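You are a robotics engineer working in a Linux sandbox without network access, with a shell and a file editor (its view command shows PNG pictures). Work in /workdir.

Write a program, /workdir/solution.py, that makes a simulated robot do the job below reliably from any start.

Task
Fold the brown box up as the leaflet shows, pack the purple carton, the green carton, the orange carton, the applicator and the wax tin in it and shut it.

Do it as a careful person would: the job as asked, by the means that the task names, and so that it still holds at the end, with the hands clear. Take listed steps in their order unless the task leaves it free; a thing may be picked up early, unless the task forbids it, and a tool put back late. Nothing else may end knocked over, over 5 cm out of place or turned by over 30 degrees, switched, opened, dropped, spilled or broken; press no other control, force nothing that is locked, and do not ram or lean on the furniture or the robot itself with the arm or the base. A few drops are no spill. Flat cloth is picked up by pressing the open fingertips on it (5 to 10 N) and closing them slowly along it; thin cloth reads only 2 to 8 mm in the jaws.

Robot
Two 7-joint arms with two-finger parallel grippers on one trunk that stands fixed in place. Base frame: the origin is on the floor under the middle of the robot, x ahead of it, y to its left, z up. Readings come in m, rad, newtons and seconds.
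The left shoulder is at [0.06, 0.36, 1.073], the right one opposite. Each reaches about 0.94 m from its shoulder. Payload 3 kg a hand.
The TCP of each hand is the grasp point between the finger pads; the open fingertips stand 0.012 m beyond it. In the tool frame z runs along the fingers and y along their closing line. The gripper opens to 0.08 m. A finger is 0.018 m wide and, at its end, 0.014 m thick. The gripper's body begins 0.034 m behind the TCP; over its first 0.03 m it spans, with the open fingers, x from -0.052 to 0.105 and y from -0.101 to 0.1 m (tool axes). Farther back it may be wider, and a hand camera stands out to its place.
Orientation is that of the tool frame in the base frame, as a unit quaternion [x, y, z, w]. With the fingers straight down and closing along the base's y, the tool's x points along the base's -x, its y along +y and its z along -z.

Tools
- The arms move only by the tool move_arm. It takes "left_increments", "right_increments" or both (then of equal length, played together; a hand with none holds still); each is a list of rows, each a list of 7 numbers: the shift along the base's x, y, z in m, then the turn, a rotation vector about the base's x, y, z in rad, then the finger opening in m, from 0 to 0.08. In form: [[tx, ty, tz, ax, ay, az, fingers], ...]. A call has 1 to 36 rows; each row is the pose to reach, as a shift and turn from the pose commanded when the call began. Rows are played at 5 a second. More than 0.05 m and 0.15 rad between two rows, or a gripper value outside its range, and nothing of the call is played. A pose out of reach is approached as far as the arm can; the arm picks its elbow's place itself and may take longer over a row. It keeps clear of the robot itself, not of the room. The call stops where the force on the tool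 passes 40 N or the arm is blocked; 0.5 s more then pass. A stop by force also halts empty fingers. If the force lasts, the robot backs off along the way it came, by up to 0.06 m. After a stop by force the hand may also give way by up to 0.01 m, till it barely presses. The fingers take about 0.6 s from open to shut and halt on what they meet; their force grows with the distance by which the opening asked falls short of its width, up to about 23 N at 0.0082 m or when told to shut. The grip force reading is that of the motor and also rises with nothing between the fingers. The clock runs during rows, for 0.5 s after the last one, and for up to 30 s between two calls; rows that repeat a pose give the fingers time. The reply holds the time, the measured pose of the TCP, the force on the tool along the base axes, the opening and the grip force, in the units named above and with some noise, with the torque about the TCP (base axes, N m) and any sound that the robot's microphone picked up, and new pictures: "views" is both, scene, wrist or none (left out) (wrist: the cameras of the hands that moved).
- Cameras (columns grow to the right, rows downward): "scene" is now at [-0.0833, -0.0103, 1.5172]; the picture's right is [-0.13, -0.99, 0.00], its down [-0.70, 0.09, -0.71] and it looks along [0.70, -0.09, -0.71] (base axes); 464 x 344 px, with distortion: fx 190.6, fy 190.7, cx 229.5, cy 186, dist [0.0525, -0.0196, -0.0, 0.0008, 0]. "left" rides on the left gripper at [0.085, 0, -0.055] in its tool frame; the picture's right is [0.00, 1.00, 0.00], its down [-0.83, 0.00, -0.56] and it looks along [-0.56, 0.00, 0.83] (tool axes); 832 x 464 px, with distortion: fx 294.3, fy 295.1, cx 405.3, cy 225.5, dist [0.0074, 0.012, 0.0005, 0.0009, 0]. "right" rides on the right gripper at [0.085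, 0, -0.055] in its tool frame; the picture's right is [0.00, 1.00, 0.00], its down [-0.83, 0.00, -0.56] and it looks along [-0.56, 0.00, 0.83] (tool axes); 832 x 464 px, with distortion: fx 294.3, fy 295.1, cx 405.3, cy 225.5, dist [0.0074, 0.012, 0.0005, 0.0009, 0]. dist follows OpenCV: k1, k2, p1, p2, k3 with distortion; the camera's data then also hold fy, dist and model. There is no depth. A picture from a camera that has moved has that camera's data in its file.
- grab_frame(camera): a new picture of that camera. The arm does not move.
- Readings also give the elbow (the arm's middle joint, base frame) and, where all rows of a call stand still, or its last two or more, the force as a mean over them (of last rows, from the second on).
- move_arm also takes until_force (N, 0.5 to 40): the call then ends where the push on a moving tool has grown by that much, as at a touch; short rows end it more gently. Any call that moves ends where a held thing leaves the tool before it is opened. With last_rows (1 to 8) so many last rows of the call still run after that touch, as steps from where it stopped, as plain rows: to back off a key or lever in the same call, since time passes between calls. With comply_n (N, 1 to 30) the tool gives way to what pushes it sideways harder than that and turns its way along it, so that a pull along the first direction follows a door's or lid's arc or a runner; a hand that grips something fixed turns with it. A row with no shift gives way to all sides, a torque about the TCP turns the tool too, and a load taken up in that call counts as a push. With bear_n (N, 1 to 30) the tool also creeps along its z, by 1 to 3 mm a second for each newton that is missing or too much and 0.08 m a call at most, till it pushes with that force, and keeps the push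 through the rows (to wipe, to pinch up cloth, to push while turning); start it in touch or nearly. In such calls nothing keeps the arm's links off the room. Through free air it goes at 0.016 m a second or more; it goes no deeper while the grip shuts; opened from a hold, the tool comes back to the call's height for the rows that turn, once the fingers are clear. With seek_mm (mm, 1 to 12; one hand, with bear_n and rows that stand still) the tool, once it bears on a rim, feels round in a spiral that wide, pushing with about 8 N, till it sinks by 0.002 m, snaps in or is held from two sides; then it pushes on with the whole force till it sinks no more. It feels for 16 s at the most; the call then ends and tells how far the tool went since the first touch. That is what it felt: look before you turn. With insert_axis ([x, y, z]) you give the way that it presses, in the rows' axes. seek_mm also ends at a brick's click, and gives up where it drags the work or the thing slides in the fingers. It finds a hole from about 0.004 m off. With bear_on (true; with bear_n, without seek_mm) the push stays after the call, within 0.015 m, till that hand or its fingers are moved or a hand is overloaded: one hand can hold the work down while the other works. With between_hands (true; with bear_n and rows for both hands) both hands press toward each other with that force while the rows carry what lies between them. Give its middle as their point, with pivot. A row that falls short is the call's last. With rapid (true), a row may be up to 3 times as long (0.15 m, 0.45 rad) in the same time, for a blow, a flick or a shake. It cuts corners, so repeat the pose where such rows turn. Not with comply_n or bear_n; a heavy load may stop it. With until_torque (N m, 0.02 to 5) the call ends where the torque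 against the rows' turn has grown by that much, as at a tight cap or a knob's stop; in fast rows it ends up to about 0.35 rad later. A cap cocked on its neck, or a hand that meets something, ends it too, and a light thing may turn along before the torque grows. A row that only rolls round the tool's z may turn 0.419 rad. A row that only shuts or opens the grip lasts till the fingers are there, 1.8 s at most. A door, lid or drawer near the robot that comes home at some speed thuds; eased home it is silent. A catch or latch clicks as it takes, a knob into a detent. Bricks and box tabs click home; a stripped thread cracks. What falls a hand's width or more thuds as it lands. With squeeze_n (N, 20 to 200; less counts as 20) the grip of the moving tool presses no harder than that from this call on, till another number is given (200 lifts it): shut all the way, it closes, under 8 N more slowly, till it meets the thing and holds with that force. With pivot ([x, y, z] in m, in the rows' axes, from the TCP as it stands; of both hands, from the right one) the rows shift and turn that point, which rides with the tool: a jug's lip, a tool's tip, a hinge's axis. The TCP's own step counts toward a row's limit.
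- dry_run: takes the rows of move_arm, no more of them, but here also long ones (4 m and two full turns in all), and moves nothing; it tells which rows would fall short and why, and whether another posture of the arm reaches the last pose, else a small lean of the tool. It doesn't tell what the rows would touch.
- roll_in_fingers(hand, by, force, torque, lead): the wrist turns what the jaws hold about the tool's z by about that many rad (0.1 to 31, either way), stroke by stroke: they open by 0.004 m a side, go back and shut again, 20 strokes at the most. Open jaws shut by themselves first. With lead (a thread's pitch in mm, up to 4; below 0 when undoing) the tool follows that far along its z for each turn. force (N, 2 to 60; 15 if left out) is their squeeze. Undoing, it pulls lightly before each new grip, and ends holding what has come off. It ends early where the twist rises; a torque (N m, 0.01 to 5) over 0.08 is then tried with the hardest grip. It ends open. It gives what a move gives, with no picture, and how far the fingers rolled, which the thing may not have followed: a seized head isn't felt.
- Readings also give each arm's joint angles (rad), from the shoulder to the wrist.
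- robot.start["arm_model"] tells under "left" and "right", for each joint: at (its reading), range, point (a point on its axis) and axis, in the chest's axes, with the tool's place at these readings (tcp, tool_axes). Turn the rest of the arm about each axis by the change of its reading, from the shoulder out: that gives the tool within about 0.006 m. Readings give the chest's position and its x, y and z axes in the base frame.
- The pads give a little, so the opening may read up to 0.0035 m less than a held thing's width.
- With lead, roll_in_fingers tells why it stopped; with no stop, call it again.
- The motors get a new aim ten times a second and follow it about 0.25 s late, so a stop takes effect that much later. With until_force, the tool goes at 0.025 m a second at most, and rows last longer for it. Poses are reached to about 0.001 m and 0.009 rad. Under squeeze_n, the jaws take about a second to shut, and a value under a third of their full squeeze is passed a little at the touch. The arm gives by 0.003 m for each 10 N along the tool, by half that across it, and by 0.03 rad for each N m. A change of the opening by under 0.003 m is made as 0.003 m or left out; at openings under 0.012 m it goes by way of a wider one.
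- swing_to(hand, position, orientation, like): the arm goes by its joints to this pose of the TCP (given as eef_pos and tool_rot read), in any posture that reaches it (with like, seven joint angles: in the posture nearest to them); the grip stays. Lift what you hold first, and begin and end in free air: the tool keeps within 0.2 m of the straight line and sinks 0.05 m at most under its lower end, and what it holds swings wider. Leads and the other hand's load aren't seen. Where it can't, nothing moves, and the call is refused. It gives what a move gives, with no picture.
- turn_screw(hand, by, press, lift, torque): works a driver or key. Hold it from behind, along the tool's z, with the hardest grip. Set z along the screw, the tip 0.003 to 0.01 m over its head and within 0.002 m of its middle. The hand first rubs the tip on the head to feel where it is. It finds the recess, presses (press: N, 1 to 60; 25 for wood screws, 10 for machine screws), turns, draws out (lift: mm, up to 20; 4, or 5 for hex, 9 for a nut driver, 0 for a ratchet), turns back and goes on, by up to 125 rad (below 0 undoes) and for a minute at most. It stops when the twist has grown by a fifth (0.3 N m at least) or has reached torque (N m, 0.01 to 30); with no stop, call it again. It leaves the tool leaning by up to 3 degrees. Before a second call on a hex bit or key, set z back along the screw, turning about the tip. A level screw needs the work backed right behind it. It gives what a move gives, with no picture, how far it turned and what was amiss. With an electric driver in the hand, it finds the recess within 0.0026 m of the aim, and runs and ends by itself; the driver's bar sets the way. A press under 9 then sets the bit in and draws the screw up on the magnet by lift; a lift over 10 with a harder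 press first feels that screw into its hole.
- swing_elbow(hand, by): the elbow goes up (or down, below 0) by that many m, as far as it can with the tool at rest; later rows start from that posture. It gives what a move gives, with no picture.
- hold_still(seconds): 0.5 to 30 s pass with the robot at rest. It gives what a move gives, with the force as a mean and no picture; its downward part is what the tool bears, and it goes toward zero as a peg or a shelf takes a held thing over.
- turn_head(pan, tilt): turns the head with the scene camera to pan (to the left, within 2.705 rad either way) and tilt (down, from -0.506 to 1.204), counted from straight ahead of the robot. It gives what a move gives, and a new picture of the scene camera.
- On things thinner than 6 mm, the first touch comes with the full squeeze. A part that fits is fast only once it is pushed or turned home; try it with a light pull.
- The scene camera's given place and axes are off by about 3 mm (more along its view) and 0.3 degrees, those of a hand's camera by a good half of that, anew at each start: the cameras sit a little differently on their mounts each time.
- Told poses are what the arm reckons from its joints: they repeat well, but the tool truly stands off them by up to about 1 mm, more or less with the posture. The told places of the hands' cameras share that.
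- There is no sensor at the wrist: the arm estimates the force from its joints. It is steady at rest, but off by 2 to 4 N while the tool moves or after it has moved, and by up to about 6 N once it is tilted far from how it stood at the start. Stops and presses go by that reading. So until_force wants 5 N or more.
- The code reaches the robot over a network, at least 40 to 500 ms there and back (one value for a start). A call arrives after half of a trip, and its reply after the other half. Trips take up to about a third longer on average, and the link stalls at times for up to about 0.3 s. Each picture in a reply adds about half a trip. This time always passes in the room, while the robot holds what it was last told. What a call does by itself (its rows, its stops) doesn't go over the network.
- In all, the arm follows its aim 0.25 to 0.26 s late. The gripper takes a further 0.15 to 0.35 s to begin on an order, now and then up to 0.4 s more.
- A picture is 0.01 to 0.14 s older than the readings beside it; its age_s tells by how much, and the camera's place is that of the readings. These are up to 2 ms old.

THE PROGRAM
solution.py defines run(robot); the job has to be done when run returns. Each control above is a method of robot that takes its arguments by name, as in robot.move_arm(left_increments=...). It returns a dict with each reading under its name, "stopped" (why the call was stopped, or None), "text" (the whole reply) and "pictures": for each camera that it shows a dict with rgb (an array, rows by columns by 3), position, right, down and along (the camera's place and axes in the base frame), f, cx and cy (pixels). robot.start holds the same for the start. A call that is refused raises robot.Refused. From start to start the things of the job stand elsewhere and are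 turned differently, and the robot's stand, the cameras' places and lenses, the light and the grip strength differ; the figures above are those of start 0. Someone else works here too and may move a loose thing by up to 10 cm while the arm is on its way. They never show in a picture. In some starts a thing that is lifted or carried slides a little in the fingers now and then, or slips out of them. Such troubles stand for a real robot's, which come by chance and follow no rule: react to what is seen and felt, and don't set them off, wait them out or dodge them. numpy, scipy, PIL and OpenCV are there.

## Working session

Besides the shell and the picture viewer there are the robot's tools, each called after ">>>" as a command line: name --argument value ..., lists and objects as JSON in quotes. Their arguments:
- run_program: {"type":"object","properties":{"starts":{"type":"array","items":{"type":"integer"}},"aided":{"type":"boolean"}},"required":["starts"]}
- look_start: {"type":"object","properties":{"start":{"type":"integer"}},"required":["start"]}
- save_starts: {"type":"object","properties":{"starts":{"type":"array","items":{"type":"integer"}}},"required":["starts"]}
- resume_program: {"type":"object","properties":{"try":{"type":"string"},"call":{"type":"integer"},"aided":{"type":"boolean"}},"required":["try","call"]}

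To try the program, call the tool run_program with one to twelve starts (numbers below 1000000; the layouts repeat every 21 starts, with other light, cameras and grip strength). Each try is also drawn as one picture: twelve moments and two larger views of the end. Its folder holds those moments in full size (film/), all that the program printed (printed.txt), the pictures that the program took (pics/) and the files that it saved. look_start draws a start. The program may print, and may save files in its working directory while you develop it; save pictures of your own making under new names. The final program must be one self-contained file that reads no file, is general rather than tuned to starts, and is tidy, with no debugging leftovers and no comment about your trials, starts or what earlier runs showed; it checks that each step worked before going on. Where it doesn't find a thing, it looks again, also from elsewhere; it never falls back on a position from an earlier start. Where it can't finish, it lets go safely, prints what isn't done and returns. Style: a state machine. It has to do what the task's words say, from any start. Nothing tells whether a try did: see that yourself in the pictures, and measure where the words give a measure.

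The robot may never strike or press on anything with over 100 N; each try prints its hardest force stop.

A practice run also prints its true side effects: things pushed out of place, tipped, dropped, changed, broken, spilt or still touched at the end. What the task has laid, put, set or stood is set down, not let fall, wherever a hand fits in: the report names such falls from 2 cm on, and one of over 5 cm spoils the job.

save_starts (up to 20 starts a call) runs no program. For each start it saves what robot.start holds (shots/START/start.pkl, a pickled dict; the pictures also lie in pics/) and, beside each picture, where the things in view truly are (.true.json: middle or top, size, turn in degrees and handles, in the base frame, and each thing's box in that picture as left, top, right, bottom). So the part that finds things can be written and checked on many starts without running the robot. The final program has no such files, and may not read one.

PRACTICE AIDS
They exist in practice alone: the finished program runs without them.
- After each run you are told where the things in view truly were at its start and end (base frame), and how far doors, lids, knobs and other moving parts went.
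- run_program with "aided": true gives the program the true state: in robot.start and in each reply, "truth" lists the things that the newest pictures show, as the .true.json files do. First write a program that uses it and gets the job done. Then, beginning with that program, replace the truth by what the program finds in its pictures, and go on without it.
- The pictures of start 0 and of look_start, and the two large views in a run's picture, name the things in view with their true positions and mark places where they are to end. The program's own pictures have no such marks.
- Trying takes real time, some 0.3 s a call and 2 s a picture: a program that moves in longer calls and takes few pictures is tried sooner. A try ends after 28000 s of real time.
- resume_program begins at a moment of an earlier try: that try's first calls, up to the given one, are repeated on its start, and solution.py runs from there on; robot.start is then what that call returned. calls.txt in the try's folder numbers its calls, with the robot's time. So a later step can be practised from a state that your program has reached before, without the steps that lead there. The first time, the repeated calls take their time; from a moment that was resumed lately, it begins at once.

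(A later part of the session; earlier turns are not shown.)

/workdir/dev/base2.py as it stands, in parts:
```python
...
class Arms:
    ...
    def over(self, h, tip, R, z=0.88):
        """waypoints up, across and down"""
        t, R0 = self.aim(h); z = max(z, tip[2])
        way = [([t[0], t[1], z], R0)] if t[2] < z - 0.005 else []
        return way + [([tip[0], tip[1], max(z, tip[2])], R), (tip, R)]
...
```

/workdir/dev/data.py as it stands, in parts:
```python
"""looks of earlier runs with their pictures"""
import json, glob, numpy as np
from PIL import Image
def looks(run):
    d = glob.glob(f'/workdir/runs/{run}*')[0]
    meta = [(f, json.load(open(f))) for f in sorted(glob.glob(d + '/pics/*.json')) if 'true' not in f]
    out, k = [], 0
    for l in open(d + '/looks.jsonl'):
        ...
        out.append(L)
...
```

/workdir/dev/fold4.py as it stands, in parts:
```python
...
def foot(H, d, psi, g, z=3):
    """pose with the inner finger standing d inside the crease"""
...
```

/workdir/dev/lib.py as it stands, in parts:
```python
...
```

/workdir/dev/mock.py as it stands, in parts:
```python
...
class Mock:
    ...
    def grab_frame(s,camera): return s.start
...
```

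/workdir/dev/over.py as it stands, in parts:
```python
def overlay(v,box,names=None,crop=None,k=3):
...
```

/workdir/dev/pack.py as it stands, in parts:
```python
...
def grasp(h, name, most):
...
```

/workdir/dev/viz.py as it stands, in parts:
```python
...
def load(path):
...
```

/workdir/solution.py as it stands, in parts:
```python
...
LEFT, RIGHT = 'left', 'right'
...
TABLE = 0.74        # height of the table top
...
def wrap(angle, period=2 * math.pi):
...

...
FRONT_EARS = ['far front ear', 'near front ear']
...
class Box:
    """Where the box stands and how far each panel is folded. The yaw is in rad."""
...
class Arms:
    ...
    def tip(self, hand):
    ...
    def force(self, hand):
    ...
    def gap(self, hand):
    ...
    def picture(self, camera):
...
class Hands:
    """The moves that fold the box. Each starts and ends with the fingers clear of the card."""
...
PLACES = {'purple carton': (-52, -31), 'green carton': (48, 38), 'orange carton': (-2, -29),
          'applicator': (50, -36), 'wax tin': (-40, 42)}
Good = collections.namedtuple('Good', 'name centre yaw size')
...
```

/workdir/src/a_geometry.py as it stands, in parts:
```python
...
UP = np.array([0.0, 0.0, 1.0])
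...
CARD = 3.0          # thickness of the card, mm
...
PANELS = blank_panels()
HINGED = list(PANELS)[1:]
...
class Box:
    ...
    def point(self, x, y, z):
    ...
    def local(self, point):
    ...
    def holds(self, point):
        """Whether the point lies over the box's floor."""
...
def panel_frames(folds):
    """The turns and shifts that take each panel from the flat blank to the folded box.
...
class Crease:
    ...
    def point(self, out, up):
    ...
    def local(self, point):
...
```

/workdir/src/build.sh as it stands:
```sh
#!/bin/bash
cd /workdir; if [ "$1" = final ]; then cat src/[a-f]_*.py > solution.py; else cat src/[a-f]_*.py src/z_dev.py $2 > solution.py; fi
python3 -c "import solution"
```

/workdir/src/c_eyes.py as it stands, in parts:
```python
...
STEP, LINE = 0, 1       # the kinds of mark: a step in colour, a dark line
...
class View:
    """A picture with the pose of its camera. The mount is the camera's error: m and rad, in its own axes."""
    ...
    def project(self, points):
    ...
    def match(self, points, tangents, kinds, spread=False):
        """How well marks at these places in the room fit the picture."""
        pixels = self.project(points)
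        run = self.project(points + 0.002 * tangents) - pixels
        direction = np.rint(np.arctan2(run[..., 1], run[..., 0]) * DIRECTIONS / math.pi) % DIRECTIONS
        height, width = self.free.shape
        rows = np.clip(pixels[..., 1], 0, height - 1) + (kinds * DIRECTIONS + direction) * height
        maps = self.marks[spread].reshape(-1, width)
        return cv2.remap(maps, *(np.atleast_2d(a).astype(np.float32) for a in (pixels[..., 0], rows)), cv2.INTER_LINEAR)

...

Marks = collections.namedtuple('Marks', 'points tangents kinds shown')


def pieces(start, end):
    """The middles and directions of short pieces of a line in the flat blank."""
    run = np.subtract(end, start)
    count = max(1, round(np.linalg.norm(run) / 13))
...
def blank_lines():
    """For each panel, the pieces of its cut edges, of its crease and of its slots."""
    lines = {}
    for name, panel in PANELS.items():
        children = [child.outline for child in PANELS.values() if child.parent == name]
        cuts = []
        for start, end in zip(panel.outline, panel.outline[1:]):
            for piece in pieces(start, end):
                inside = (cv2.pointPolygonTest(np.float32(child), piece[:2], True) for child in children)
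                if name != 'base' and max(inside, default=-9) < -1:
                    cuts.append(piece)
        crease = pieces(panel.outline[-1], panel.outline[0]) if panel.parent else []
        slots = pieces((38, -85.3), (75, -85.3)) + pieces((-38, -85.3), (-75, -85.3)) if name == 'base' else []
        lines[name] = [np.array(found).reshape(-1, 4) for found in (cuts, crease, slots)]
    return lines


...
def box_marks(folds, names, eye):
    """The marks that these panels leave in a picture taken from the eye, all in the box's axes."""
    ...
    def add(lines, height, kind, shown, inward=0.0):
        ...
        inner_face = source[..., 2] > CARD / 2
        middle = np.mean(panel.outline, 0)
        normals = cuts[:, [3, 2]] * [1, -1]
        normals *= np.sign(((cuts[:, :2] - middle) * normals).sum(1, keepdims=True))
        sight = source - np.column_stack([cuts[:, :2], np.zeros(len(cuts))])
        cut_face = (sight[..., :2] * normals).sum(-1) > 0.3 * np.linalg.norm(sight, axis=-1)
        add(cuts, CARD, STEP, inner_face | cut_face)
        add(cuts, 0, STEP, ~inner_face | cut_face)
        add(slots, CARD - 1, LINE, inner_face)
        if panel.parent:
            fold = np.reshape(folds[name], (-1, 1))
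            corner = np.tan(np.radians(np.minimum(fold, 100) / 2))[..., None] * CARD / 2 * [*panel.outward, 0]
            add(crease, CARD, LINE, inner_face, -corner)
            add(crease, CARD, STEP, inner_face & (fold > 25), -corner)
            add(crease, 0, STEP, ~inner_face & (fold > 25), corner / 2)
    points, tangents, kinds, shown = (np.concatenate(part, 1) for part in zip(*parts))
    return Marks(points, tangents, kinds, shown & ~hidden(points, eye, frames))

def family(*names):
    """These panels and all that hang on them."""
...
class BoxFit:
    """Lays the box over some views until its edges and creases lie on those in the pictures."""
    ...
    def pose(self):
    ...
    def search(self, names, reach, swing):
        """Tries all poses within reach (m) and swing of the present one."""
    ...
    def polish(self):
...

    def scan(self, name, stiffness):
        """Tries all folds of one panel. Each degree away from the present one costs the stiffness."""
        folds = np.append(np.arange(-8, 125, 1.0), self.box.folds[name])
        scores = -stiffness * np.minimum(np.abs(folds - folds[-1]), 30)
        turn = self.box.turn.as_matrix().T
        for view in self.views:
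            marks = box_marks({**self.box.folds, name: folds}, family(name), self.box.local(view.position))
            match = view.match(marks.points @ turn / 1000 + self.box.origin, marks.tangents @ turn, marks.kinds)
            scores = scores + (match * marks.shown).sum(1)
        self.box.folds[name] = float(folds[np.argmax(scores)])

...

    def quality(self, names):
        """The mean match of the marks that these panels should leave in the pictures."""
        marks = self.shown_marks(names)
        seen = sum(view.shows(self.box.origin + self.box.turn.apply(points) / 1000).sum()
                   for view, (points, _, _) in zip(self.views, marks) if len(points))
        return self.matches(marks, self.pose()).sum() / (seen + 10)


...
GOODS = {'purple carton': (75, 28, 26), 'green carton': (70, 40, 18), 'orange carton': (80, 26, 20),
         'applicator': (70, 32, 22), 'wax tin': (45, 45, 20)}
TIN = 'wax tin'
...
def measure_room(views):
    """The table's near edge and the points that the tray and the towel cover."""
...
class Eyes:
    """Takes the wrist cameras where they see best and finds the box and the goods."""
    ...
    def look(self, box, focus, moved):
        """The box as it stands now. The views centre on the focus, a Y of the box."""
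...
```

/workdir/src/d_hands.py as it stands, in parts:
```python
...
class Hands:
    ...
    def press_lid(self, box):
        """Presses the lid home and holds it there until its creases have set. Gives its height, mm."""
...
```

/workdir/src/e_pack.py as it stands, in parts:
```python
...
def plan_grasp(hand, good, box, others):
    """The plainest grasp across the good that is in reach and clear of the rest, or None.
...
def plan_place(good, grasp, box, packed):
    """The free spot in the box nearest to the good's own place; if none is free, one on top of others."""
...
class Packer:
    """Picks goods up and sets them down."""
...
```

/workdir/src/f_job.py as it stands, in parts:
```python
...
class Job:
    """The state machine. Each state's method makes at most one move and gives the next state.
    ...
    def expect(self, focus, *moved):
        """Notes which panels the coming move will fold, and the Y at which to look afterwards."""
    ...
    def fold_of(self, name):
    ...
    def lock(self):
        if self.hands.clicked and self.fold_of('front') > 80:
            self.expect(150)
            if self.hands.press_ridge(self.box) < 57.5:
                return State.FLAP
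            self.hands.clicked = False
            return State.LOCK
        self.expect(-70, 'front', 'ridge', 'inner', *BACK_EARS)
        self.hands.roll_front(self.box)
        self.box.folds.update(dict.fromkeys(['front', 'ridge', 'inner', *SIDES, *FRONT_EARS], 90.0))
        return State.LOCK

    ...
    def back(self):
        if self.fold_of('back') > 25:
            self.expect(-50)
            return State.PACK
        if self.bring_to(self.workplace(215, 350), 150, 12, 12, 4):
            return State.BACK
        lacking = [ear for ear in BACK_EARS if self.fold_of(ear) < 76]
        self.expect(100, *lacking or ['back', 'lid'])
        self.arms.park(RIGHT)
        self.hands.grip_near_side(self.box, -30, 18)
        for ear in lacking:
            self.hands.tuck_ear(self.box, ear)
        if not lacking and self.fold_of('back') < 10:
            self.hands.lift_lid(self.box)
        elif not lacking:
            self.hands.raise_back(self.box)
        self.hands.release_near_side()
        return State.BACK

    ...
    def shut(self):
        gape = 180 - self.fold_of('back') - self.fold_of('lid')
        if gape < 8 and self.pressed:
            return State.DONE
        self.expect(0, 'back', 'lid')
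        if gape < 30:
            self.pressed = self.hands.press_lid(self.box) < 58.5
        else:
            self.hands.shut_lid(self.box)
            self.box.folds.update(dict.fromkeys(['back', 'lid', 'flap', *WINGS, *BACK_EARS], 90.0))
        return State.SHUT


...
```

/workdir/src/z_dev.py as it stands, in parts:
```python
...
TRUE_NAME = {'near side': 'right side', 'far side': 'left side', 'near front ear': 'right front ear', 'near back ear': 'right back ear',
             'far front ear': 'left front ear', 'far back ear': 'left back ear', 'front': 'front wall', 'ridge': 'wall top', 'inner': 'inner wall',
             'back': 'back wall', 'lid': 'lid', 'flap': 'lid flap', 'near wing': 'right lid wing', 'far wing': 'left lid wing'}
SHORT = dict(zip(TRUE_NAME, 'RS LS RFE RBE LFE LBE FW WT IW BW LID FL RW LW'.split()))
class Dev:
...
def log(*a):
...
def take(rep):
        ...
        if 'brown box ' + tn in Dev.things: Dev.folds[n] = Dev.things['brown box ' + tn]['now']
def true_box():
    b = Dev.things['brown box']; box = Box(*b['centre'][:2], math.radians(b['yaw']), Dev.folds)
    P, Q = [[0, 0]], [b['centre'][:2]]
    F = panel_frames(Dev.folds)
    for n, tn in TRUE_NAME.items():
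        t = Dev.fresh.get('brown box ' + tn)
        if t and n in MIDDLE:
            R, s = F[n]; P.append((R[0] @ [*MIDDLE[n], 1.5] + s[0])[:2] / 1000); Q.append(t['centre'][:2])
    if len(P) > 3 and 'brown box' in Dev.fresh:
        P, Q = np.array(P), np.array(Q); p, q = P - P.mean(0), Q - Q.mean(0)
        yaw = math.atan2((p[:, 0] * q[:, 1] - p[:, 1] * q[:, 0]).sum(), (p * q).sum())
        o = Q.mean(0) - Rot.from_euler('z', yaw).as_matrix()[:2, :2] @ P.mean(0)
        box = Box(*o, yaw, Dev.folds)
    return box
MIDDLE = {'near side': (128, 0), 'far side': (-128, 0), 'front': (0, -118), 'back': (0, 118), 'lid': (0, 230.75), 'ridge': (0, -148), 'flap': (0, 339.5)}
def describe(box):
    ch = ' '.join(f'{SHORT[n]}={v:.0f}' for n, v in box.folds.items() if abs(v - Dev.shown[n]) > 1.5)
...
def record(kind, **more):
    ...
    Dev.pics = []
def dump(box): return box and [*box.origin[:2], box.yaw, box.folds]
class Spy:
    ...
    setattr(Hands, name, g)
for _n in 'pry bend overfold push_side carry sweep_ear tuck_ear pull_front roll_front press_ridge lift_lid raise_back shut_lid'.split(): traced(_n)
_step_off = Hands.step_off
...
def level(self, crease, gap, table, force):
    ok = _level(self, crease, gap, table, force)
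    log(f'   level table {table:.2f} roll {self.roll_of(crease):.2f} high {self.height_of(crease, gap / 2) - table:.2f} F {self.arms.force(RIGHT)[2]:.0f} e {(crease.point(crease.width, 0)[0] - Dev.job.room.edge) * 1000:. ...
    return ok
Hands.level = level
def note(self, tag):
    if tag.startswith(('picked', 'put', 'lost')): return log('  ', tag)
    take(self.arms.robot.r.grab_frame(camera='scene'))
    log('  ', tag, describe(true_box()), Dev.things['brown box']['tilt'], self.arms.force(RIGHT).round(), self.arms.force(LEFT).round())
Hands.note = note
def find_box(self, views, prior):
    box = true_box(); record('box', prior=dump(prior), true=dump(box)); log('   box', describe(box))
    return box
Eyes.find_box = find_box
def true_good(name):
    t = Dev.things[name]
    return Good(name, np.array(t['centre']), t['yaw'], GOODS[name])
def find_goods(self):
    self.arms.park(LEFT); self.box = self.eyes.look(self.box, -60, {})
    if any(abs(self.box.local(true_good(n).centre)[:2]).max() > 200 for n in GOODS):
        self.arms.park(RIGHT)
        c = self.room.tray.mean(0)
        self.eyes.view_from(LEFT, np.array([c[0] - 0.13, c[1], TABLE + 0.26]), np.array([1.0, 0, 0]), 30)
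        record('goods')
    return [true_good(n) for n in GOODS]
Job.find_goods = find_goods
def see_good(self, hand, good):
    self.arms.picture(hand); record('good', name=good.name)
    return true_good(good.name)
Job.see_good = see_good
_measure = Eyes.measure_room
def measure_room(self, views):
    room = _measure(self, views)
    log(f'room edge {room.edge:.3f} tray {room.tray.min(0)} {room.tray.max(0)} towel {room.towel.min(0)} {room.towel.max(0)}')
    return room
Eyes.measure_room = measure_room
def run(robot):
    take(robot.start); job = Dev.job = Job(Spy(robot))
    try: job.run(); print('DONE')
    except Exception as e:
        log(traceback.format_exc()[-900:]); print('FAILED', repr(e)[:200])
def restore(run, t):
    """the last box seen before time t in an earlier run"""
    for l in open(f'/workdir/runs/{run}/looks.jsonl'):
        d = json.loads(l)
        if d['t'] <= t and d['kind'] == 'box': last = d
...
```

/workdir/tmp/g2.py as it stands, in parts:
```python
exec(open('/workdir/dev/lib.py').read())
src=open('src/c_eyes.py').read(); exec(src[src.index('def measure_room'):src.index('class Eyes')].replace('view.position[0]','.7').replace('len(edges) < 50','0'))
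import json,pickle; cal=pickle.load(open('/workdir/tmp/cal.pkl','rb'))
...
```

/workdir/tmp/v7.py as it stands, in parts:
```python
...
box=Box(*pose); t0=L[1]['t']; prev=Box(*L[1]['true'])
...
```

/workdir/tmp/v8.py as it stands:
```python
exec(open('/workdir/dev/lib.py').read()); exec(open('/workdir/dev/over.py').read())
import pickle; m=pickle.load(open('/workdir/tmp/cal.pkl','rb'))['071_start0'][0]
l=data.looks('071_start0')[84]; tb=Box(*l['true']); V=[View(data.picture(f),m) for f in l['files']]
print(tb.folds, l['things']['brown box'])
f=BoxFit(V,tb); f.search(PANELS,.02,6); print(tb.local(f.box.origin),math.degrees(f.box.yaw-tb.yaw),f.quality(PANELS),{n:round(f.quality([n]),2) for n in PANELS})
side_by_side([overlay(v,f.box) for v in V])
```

View /workdir/tmp/a.png

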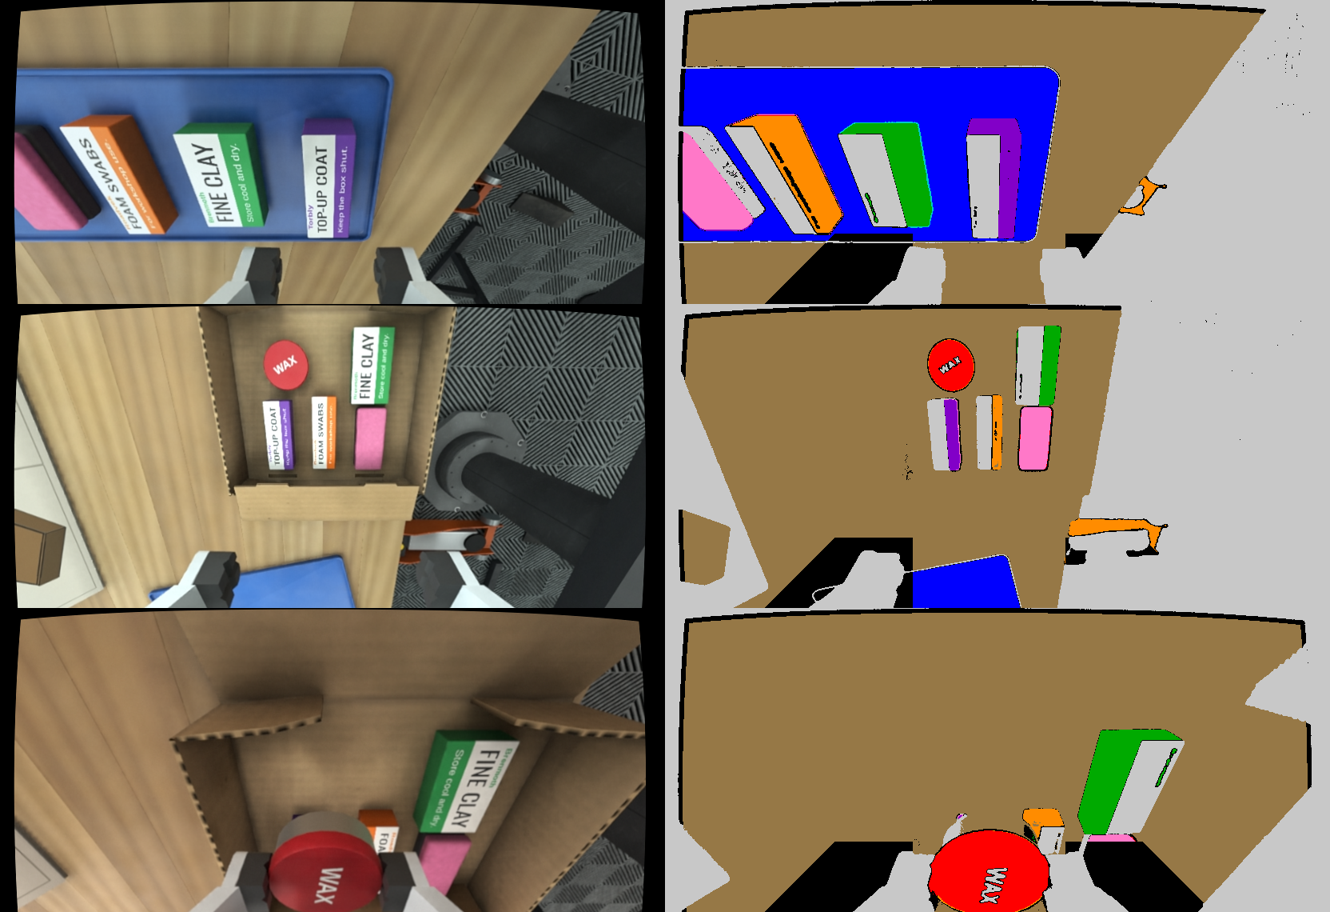

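```bash
cd /workdir; python3 - <<'E'
s=open('src/c_eyes.py').read()
s=s.replace("""        pixels = self.project(points)
        run =""","""        if not points.size:
            return np.atleast_2d(points[..., 0])
        pixels = self.project(points)
        run =""")
open('src/c_eyes.py','w').write(s)
E
python3 tmp/v8.py | tail -1
```

```text
[ 3.27 -4.63  0.  ] 0.23937030764977493 0.41427580441786904 {'base': np.float64(0.0), 'front': np.float64(0.12), 'ridge': np.float64(-0.1), 'inner': np.float64(-0.12), 'back': np.float64(0.16), 'lid': np.float64(-0.0), 'flap': np.float64(1.36), 'near side': np.float64(0.22), 'near wing': np.float64(1.11), 'near front ear': np.float64(-0.14), 'near back ear': np.float64(0.14), 'far side': np.float64(0.6), 'far wing': np.float64(-0.3), 'far front ear': np.float64(-0.14), 'far back ear': np.float64(-0.08)}
```

View /workdir/tmp/a.png

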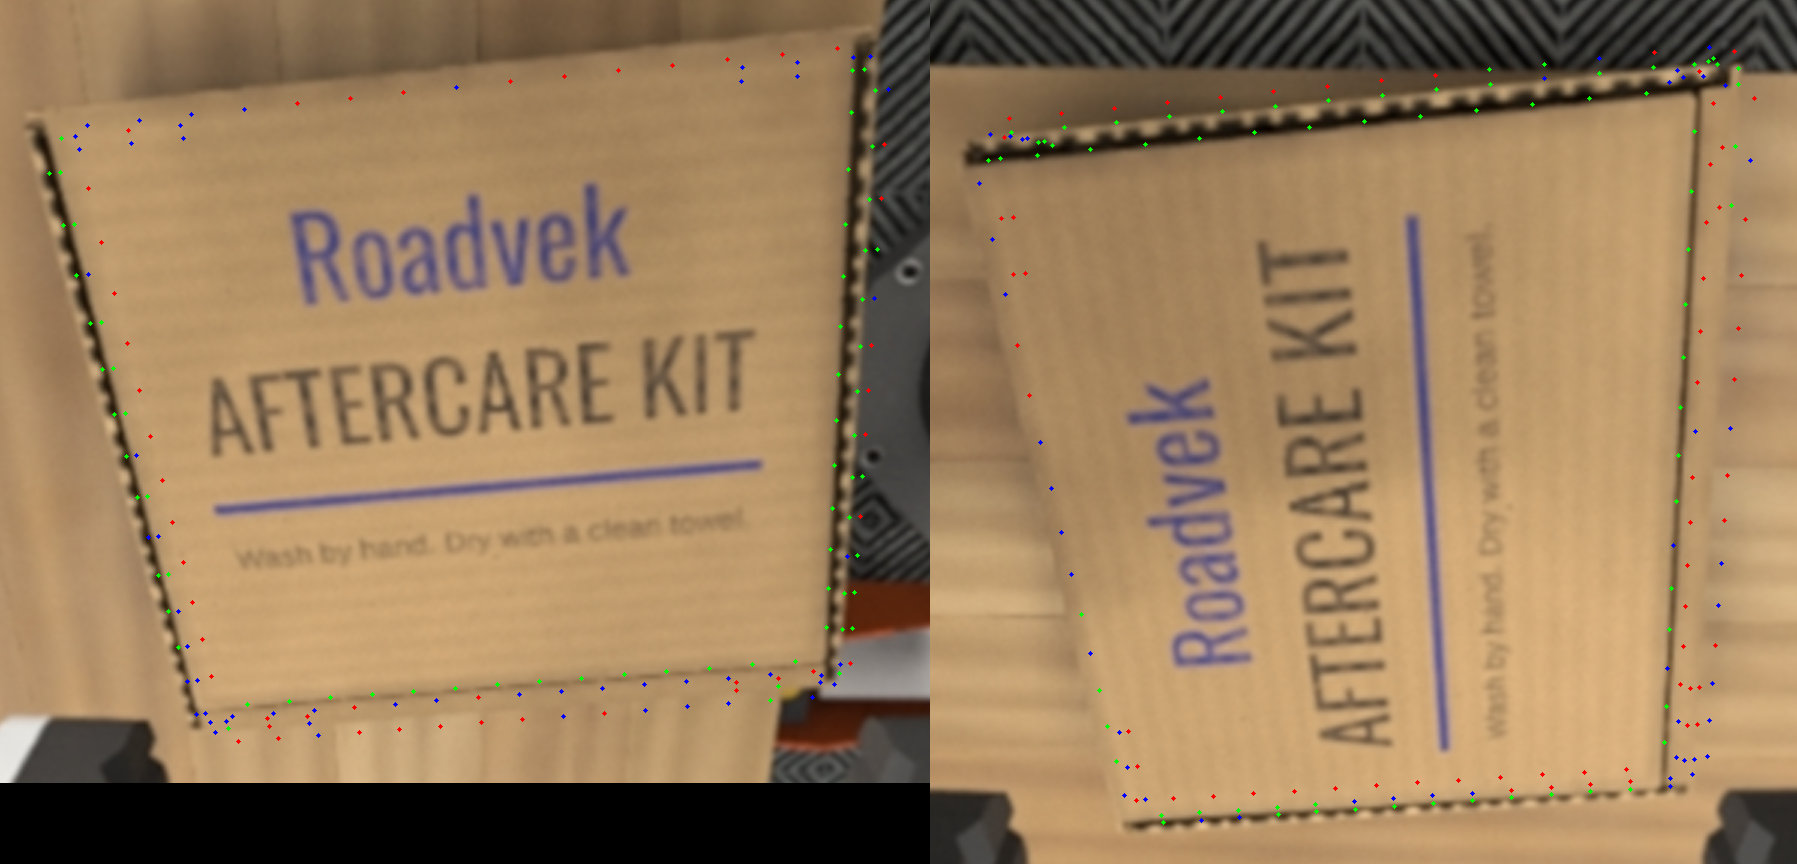

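```bash
cd /workdir; python3 - <<'E'
s=open('src/c_eyes.py').read()
s=s.replace("""        slots = pieces((38, -85.3), (75, -85.3)) + pieces((-38, -85.3), (-75, -85.3)) if name == 'base' else []
        lines[name] = [np.array(found).reshape(-1, 4) for found in (cuts, crease, slots)]""","""        slots = [piece for start, end in SLOTS.get(name, []) for piece in pieces(start, end)]
        lines[name] = [np.array(found).reshape(-1, 4) for found in (cuts, crease, slots)]""")
s=s.replace("""Marks = collections.namedtuple('Marks', 'points tangents kinds shown')
""","""Marks = collections.namedtuple('Marks', 'points tangents kinds shown')
SLOTS = {               # dark lines: the slots for the tabs, and the gaps round the lid once it is shut
    'base': [((38, -85.3), (75, -85.3)), ((-38, -85.3), (-75, -85.3))],
    'lid': [((99.7, 150), (99.7, 315)), ((-99.7, 150), (-99.7, 315)), ((-95, 319.3), (95, 319.3))],
}
""")
s=s.replace("""        add(slots, CARD - 1, LINE, inner_face)
""","""        add(slots, CARD / 2, LINE, inner_face if name == 'base' else turn[:, 2, 2:] < -0.99)
""")
a=s.index('    def scan(self'); b=s.index('    def quality')
s=s[:a]+'''    def scan(self, names, stiffness):
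        """Tries all folds of one panel or two. Each degree away from the present fold costs the stiffness."""
        step = 1 if len(names) == 1 else 3
        grids = np.meshgrid(*(self.box.folds[name] + np.arange(-135, 135, step) for name in names))
        possible = np.all([(grid > -9) & (grid < 125) for grid in grids], 0)
        tried = {name: grid[possible] for name, grid in zip(names, grids)}
        scores = -stiffness * sum(np.minimum(np.abs(folds - self.box.folds[name]), 30) for name, folds in tried.items())
        turn = self.box.turn.as_matrix().T
        for view in self.views:
            marks = box_marks({**self.box.folds, **tried}, family(*names), self.box.local(view.position))
            match = view.match(marks.points @ turn / 1000 + self.box.origin, marks.tangents @ turn, marks.kinds)
            scores = scores + (match * marks.shown).sum(1)
        self.box.folds.update({name: float(folds[np.argmax(scores)]) for name, folds in tried.items()})

    def track(self, moved):
        """Finds the box near where it was, with these panels folded anyhow. Tells whether it did."""
        still = [name for name in PANELS if name not in family(*moved)]
        chains = [[PANELS[name].parent, name] for name in moved if PANELS[name].parent in moved]
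        before = self.box
        for names, reach, swing in ((still, 0.048, 12), (PANELS, 0.048, 12), (still, 0.16, 42)):
            self.box = before
            self.search(names, reach, swing)
            if self.quality(names) > self.FAIR:
                for group in chains + [[name] for name in moved]:
                    self.scan(group, 0.03)
                self.polish()
                for name in HINGED:
                    self.scan([name], 0.1 if name in moved else 1.5)
                self.polish()
                if min(self.quality(PANELS), self.quality(family(*moved) or PANELS)) > self.FAIR:
                    return True
        return False

'''+s[b:]
open('src/c_eyes.py','w').write(s)
s=open('src/f_job.py').read()
s=s.replace("self.pressed = self.hands.press_lid(self.box) < 58.5","self.pressed = 52.5 < self.hands.press_lid(self.box) < 58.5")
open('src/f_job.py','w').write(s)
E
python3 tmp/v8.py | tail -1 | sed 's/np.float64//g'; python3 tmp/v7.py 071_start5 > tmp/o5.txt 2>&1 & python3 tmp/v7.py 071_start0 > tmp/o0.txt; wait; grep -h "front\|lid\|back\|False" tmp/o0.txt tmp/o5.txt; tail -5 tmp/o0.txt
```

```text
[ 0.56 -0.2   0.  ] 0.15486984916034746 0.5762956375996419 {'base': (0.0), 'front': (0.11), 'ridge': (0.27), 'inner': (1.07), 'back': (0.25), 'lid': (1.64), 'flap': (-0.52), 'near side': (0.73), 'near wing': (-0.31), 'near front ear': (0.32), 'near back ear': (0.36), 'far side': (0.87), 'far wing': (-0.63), 'far front ear': (0.15), 'far back ear': (-0.11)}
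19 pull_front True 0.1 0.1 -0.0 q 0.90 0.54 FW=32-4 LBE=49+3 1.8s
20 roll_front True -0.1 0.8 0.1 q 0.93 1.05 WT=82-6 IW=97+8 RFE=90+4 LFE=90+4 2.2s
41 lift_lid True -0.2 -1.2 0.1 q 0.85 0.88 WT=89-13 IW=90+14 BW=16-4 LID=-1+7 RFE=90+9 LFE=90+9 2.4s
42 raise_back True -0.4 -0.6 -0.0 q 0.88 0.92 WT=89-13 IW=90+14 RFE=90+9 LFE=90+9 2.6s
84 shut_lid True 0.1 -1.5 0.1 q 0.67 0.67 WT=89-14 IW=90+14 FL=97-7 RFE=90+6 RBE=90-7 2.6s
26 pull_front True -0.5 0.8 0.1 q 0.97 0.67 FW=31-4 1.6s
27 roll_front True 0.1 1.1 0.0 q 0.98 0.96 WT=70+11 IW=108-9 2.0s
47 lift_lid True 0.3 -0.0 0.1 q 0.90 0.94 FW=51+41 WT=58+18 IW=55+47 LID=-1+4 RFE=84+16 LFE=84+9 2.7s
48 raise_back True 0.2 -0.4 0.1 q 0.83 0.82 FW=51+41 WT=58+17 IW=55+47 LID=-1+3 RFE=84+14 LFE=84+9 2.5s
85 shut_lid True -0.5 2.3 -0.1 q 0.71 0.66 FW=52+44 WT=55+17 IW=60+39 BW=24+3 LID=-1-5 RW=48+42 RFE=85+12 RBE=87+3 LW=52+38 LFE=85+8 LBE=83+3 2.3s
86 shut_lid True 0.2 0.5 0.2 q 0.80 0.72 FW=52+46 WT=54+19 IW=61+38 RW=48+42 RFE=84+14 LW=52+38 LFE=84+9 2.5s
43  True -0.2 -0.1 0.1 q 0.91 0.00 WT=89-14 IW=90+14 RFE=90+6 LFE=90+8 1.0s
47  True -0.2 -0.1 0.0 q 0.97 0.00 WT=89-14 IW=90+14 RFE=90+6 LFE=90+8 1.0s
51  True -0.3 -0.1 0.1 q 0.95 0.00 WT=89-14 IW=90+14 RFE=90+6 LFE=90+9 1.0s
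83  True -0.3 -0.6 -0.0 q 0.87 0.00 WT=89-14 IW=90+14 RFE=90+6 1.0s
84 shut_lid True 0.1 -1.5 0.1 q 0.67 0.67 WT=89-14 IW=90+14 FL=97-7 RFE=90+6 RBE=90-7 2.6s
```

```bash
cd /workdir; grep -c "" src/*.py; grep -n "def scan\|def track\|SLOTS" src/c_eyes.py
python3 - <<'E'
s=open('src/f_job.py').read()
s=s.replace("""            self.expect(150)
            if self.hands""","""            self.expect(150)
            self.box.folds.update(ridge=90.0, inner=90.0)
            if self.hands""")
s=s.replace("""        if self.fold_of('back') > 25:
""","""        slope = self.fold_of('back') + self.fold_of('lid')
        if slope > 24:
""")
s=s.replace("if not lacking and self.fold_of('back') < 10:","if not lacking and slope < 9:")
open('src/f_job.py','w').write(s)

s=open('src/z_dev.py').read()
a=s.index('def true_box():'); b=s.index('MIDDLE = ')
s=s[:a]+'''def true_box():
    if 'brown box' not in Dev.things: return None
    b = Dev.things['brown box']; box = Box(*b['centre'][:2], math.radians(b['yaw']), Dev.folds)
    P, Q = [[0, 0]], [b['centre'][:2]]
    F = panel_frames(Dev.folds)
    for n, tn in TRUE_NAME.items():
        t = Dev.fresh.get('brown box ' + tn)
        if t and n in MIDDLE:
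            R, s = F[n]; P.append((R[0] @ [*MIDDLE[n], 1.5] + s[0])[:2] / 1000); Q.append(t['centre'][:2])
    if len(P) > 3 and 'brown box' in Dev.fresh and Dev.folds['lid'] < 20:
        P, Q = np.array(P), np.array(Q); p, q = P - P.mean(0), Q - Q.mean(0)
        yaw = math.atan2((p[:, 0] * q[:, 1] - p[:, 1] * q[:, 0]).sum(), (p * q).sum())
        o = Q.mean(0) - Rot.from_euler('z', yaw).as_matrix()[:2, :2] @ P.mean(0)
        box = Box(*o, yaw, Dev.folds)
    return box
'''+s[b:]
s=s.replace("def dump(box): return box and [*box.origin[:2], box.yaw, box.folds]","def dump(box): return box and [*map(float, box.origin[:2]), float(box.yaw), dict(box.folds)]")
s=s.replace("raise_back shut_lid'","raise_back shut_lid press_lid'")
s=s.replace("Dev.job.room.edge","Dev.job.eyes.room.edge")
a=s.index('def note(self, tag):')
s=s[:a]+'''def note(self, tag):
    if tag.startswith('lost'): return log('  ', tag[:150])
    if not Dev.things: return log('  ', tag, self.arms.force(RIGHT).round(), self.arms.force(LEFT).round())
    take(self.arms.robot.r.grab_frame(camera='scene'))
    log('  ', tag, describe(true_box()), Dev.things['brown box']['tilt'], self.arms.force(RIGHT).round(), self.arms.force(LEFT).round())
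Hands.note = note
def errors(box, names):
    t = true_box()
    if t is None: return ''
    e, y = t.local(box.origin), math.degrees(wrap(box.yaw - t.yaw))
    out = f' E({e[0]:.1f},{e[1]:.1f},{y:.1f})' if np.abs(e).max() > 1.6 or abs(y) > 0.5 else ''
    return out + ''.join(f' E:{SHORT[n]}{box.folds[n] - t.folds[n]:+.0f}' for n in HINGED if abs(box.folds[n] - t.folds[n]) > (2.5 if n in names else 6)
                         and not (t.folds['front'] > 80 and n in FRONT_EARS + ['ridge', 'inner']))
_track = BoxFit.track
def track(self, moved):
    prior = dump(self.box); ok = _track(self, moved)
    record('box', prior=prior, moved=list(moved), true=dump(true_box()), est=dump(self.box), ok=bool(ok), mount=list(Dev.job.eyes.mount[RIGHT]))
    log('   box' if ok else '   NOBOX', describe(true_box() or self.box) + errors(self.box, moved), f'q{self.quality(PANELS):.2f}')
    return ok
BoxFit.track = track
_survey = Eyes.survey
def survey(self):
    box = _survey(self); room = self.room
    record('survey', true=dump(true_box()), est=dump(box), mount=list(self.mount[RIGHT]))
    log(f'room edge {room.edge:.3f} tray {room.tray.min(0)} {room.tray.max(0)} towel {room.towel[:, 1].max(initial=-1):.3f} mount {(self.mount[RIGHT] * 1000).round(1)}', describe(box) + errors(box, []))
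    return box
Eyes.survey = survey
def good_text(g):
    if g is None: return 'None'
    t = Dev.fresh.get(g.name); out = f'{g.name[:3]}({g.foot[0]:.3f},{g.foot[1]:.3f},{wrap(g.yaw, 180):.0f})' + ('S' if g.size != GOODS[g.name] else '')
    if t:
        e = (g.foot - t['centre'])[:2] * 1000; y = 0 if g.name == TIN else wrap(g.yaw - t['yaw'], 180)
        if np.abs(e).max() > 2.5 or abs(y) > 4 or t['tilt'] > 4: out += f"E({e[0]:.0f},{e[1]:.0f},{y:.0f},t{t['tilt']})"
    return out
_find_goods = Eyes.find_goods
def find_goods(self, box):
    try: goods = _find_goods(self, box)
    finally: record('goods')
    log('   goods', *[good_text(g) for g in goods if 'E(' in good_text(g)], 'in:', *[f'{g.name[:3]}{box.local(g.foot)[:2].round()}' for g in goods if box.holds(g.foot)][-5:] if sum(box.holds(g.foot) for g in goods) > 4 else [sum(box.holds(g.foot) for g in goods)])
    return goods
Eyes.find_goods = find_goods
_find_good = Eyes.find_good
def find_good(self, name, views, box, near=None):
    g = _find_good(self, name, views, box, near)
    if near is not None: record('good', name=name); log('   hover', good_text(g))
    return g
Eyes.find_good = find_good
_pick = Packer.pick
def pick(self, good, grasp):
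    log('pick', good.name, grasp.hand, f'pitch {grasp.pitch} open {grasp.opening:.0f} call {self.arms.robot.calls}'); Dev.hand = grasp.hand
    _pick(self, good, grasp)
Packer.pick = pick
def pnote(self, tag, good):
    A, h = self.arms, Dev.hand; out = f'gap {A.gap(h):.1f} z {(A.tip(h)[2] - TABLE) * 1000:.0f} F {A.force(h)[2]:.0f}'
    if Dev.things:
        take(A.robot.r.grab_frame(camera=h)); t = Dev.things[good.name]; tip, turn = A.pose(h)
        out += f" in hand {(turn.inv().apply(np.array(t['centre']) - tip) * 1000).round()} tilt {t['tilt']}"
    log('  ', tag, out)
Packer.note = pnote
def run(robot):
    take(robot.start); job = Dev.job = Job(Spy(robot))
    try: job.run(); print('END', job.state, Dev.t); log('END', job.state)
    except Exception as e:
        log(traceback.format_exc()[-900:]); print('FAILED', repr(e)[:200])
def restore(job, run, t):
    """the state of the job as it was before time t in an earlier run"""
    import sys; sys.path.insert(0, '/workdir/dev'); import data
    L = data.looks(run); last = [l for l in L if l['t'] <= t and l['kind'] == 'box'][-1]; first = [l for l in L if l['kind'] == 'survey'][-1]
    job.eyes.mount[RIGHT] = np.array(last['mount']); job.box = Box(*last['est']); Dev.folds.update(last['folds']); Dev.things.update(last['things'])
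    job.eyes.room = measure_room([View(data.picture(f)) for f in first['files'][:-5] + first['files'][-2:]])
    job.hands.clicked = job.box.folds['front'] > 80
'''
open('src/z_dev.py','w').write(s)
E
bash src/build.sh dev && echo built; python3 -m pyflakes solution.py 2>/dev/null | head
```

```text
src/a_geometry.py:239
src/b_arms.py:158
src/c_eyes.py:522
src/d_hands.py:499
src/e_pack.py:157
src/f_job.py:233
src/z_dev.py:131
121:SLOTS = {               # dark lines: the slots for the tabs, and the gaps round the lid once it is shut
147:        slots = [piece for start, end in SLOTS.get(name, []) for piece in pieces(start, end)]
280:    def scan(self, names, stiffness):
294:    def track(self, moved):
built
```

```bash
cd /workdir; cat > tmp/p1.py <<'E'
exec(open('/workdir/dev/lib.py').read())
import json
# planner check: grasp plans for every layout, and the places in the box in any order
for i in range(20):
    t=json.load(open(f'shots/{i}/pics/000_left.true.json')); t=t if isinstance(t,list) else t['things']; T={x['name']:x for x in t}
    goods=[Good(n,np.array(T[n]['centre'])-UP*GOODS[n][2]/2000,T[n]['yaw'],GOODS[n]) for n in GOODS]
    box=Box(.668 if i in(3,4,7) else .628,min(-.19,min(g.foot[1] for g in goods)-.27),math.pi); packed=[]; out=[]; t0=time.time()
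    while goods:
        goods.sort(key=lambda g:np.linalg.norm(g.foot-box.point(*RELAY,0)))
        for h,g in [(h,g) for h in (RIGHT,LEFT) for g in goods]:
            gr=plan_grasp(h,g,box,[o for o in goods if o is not g]+packed)
            if gr: break
        else: out.append('STUCK '+goods[0].name); break
        goods=[o for o in goods if o is not g]
        foot,_=plan_place(g,gr._replace(height=.009),box,packed); packed.append(Good(g.name,foot,90,g.size))
        d=(box.local(foot)-[*PLACES[g.name],3]).round()
        out.append(f"{g.name[:3]} {h[0]}{gr.pitch}"+(f' {d}' if np.abs(d).max()>0 else ''))
    print(i,out,f'{time.time()-t0:.1f}s')
E
python3 tmp/p1.py
```

```text
0 ['app l0', 'wax l0', 'ora l0', 'gre l0', 'pur l35'] 0.3s
1 ['pur l0', 'gre l0', 'ora l0', 'app l0', 'wax l10'] 0.1s
2 ['gre l0', 'pur l0', 'ora l0', 'app l0', 'wax l15'] 0.1s
3 ['wax r0', 'app r0', 'ora l0', 'gre l0', 'pur l10'] 0.1s
4 ['pur r0', 'gre r0', 'ora l0', 'app l0', 'wax l40'] 0.2s
5 ['pur r0', 'gre r0', 'ora r0', 'app l0', 'wax l30'] 0.1s
6 ['wax l0', 'app l0', 'ora l0', 'gre l0', 'pur l0'] 0.1s
7 ['ora l0', 'gre l0', 'app l0', 'pur l0', 'wax l0'] 0.1s
8 ['pur l0', 'gre l0', 'ora l0', 'app l0', 'wax l40'] 0.1s
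9 ['pur r0', 'gre l0', 'ora l0', 'app l0', 'wax l10'] 0.1s
10 ['pur l0', 'gre l0', 'ora l0', 'app l0', 'wax l40'] 0.1s
11 ['gre l0', 'ora l0', 'pur l0', 'app l0', 'wax l5'] 0.1s
12 ['pur l0', 'gre l0', 'ora l0', 'app l0', 'wax l0'] 0.1s
13 ['ora l0', 'gre l0', 'app l0', 'pur l0', 'wax l0'] 0.1s
14 ['pur l0', 'gre l0', 'ora l0', 'app l0', 'wax l20'] 0.1s
15 ['pur r0', 'gre r0', 'ora l0', 'app l0', 'wax l10'] 0.1s
16 ['pur l0', 'gre l0', 'ora l0', 'app l0', 'wax l10'] 0.1s
17 ['pur l0', 'gre l0', 'ora l0', 'app l0', 'wax l10'] 0.1s
18 ['pur l0', 'gre l0', 'ora l0', 'app l0', 'wax l5'] 0.1s
19 ['pur l0', 'gre l0', 'ora l0', 'app l0', 'wax l0'] 0.1s
```

```bash
cd /workdir; ls; ls src; wc -l src/*.py; cat src/build.sh; ls runs | tail -5
```

```text
dev
keep
pics
runs
shots
solution.py
src
start0
tmp
a_geometry.py
b_arms.py
build.sh
c_eyes.py
d_hands.py
e_pack.py
f_job.py
z_dev.py
  239 src/a_geometry.py
  158 src/b_arms.py
  522 src/c_eyes.py
  499 src/d_hands.py
  157 src/e_pack.py
  235 src/f_job.py
  160 src/z_dev.py
 1970 total
#!/bin/bash
cd /workdir; if [ "$1" = final ]; then cat src/[a-f]_*.py > solution.py; else cat src/[a-f]_*.py src/z_dev.py $2 > solution.py; fi
python3 -c "import solution"
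070_start0
071_start0
071_start5
072_start5
073_start5
```

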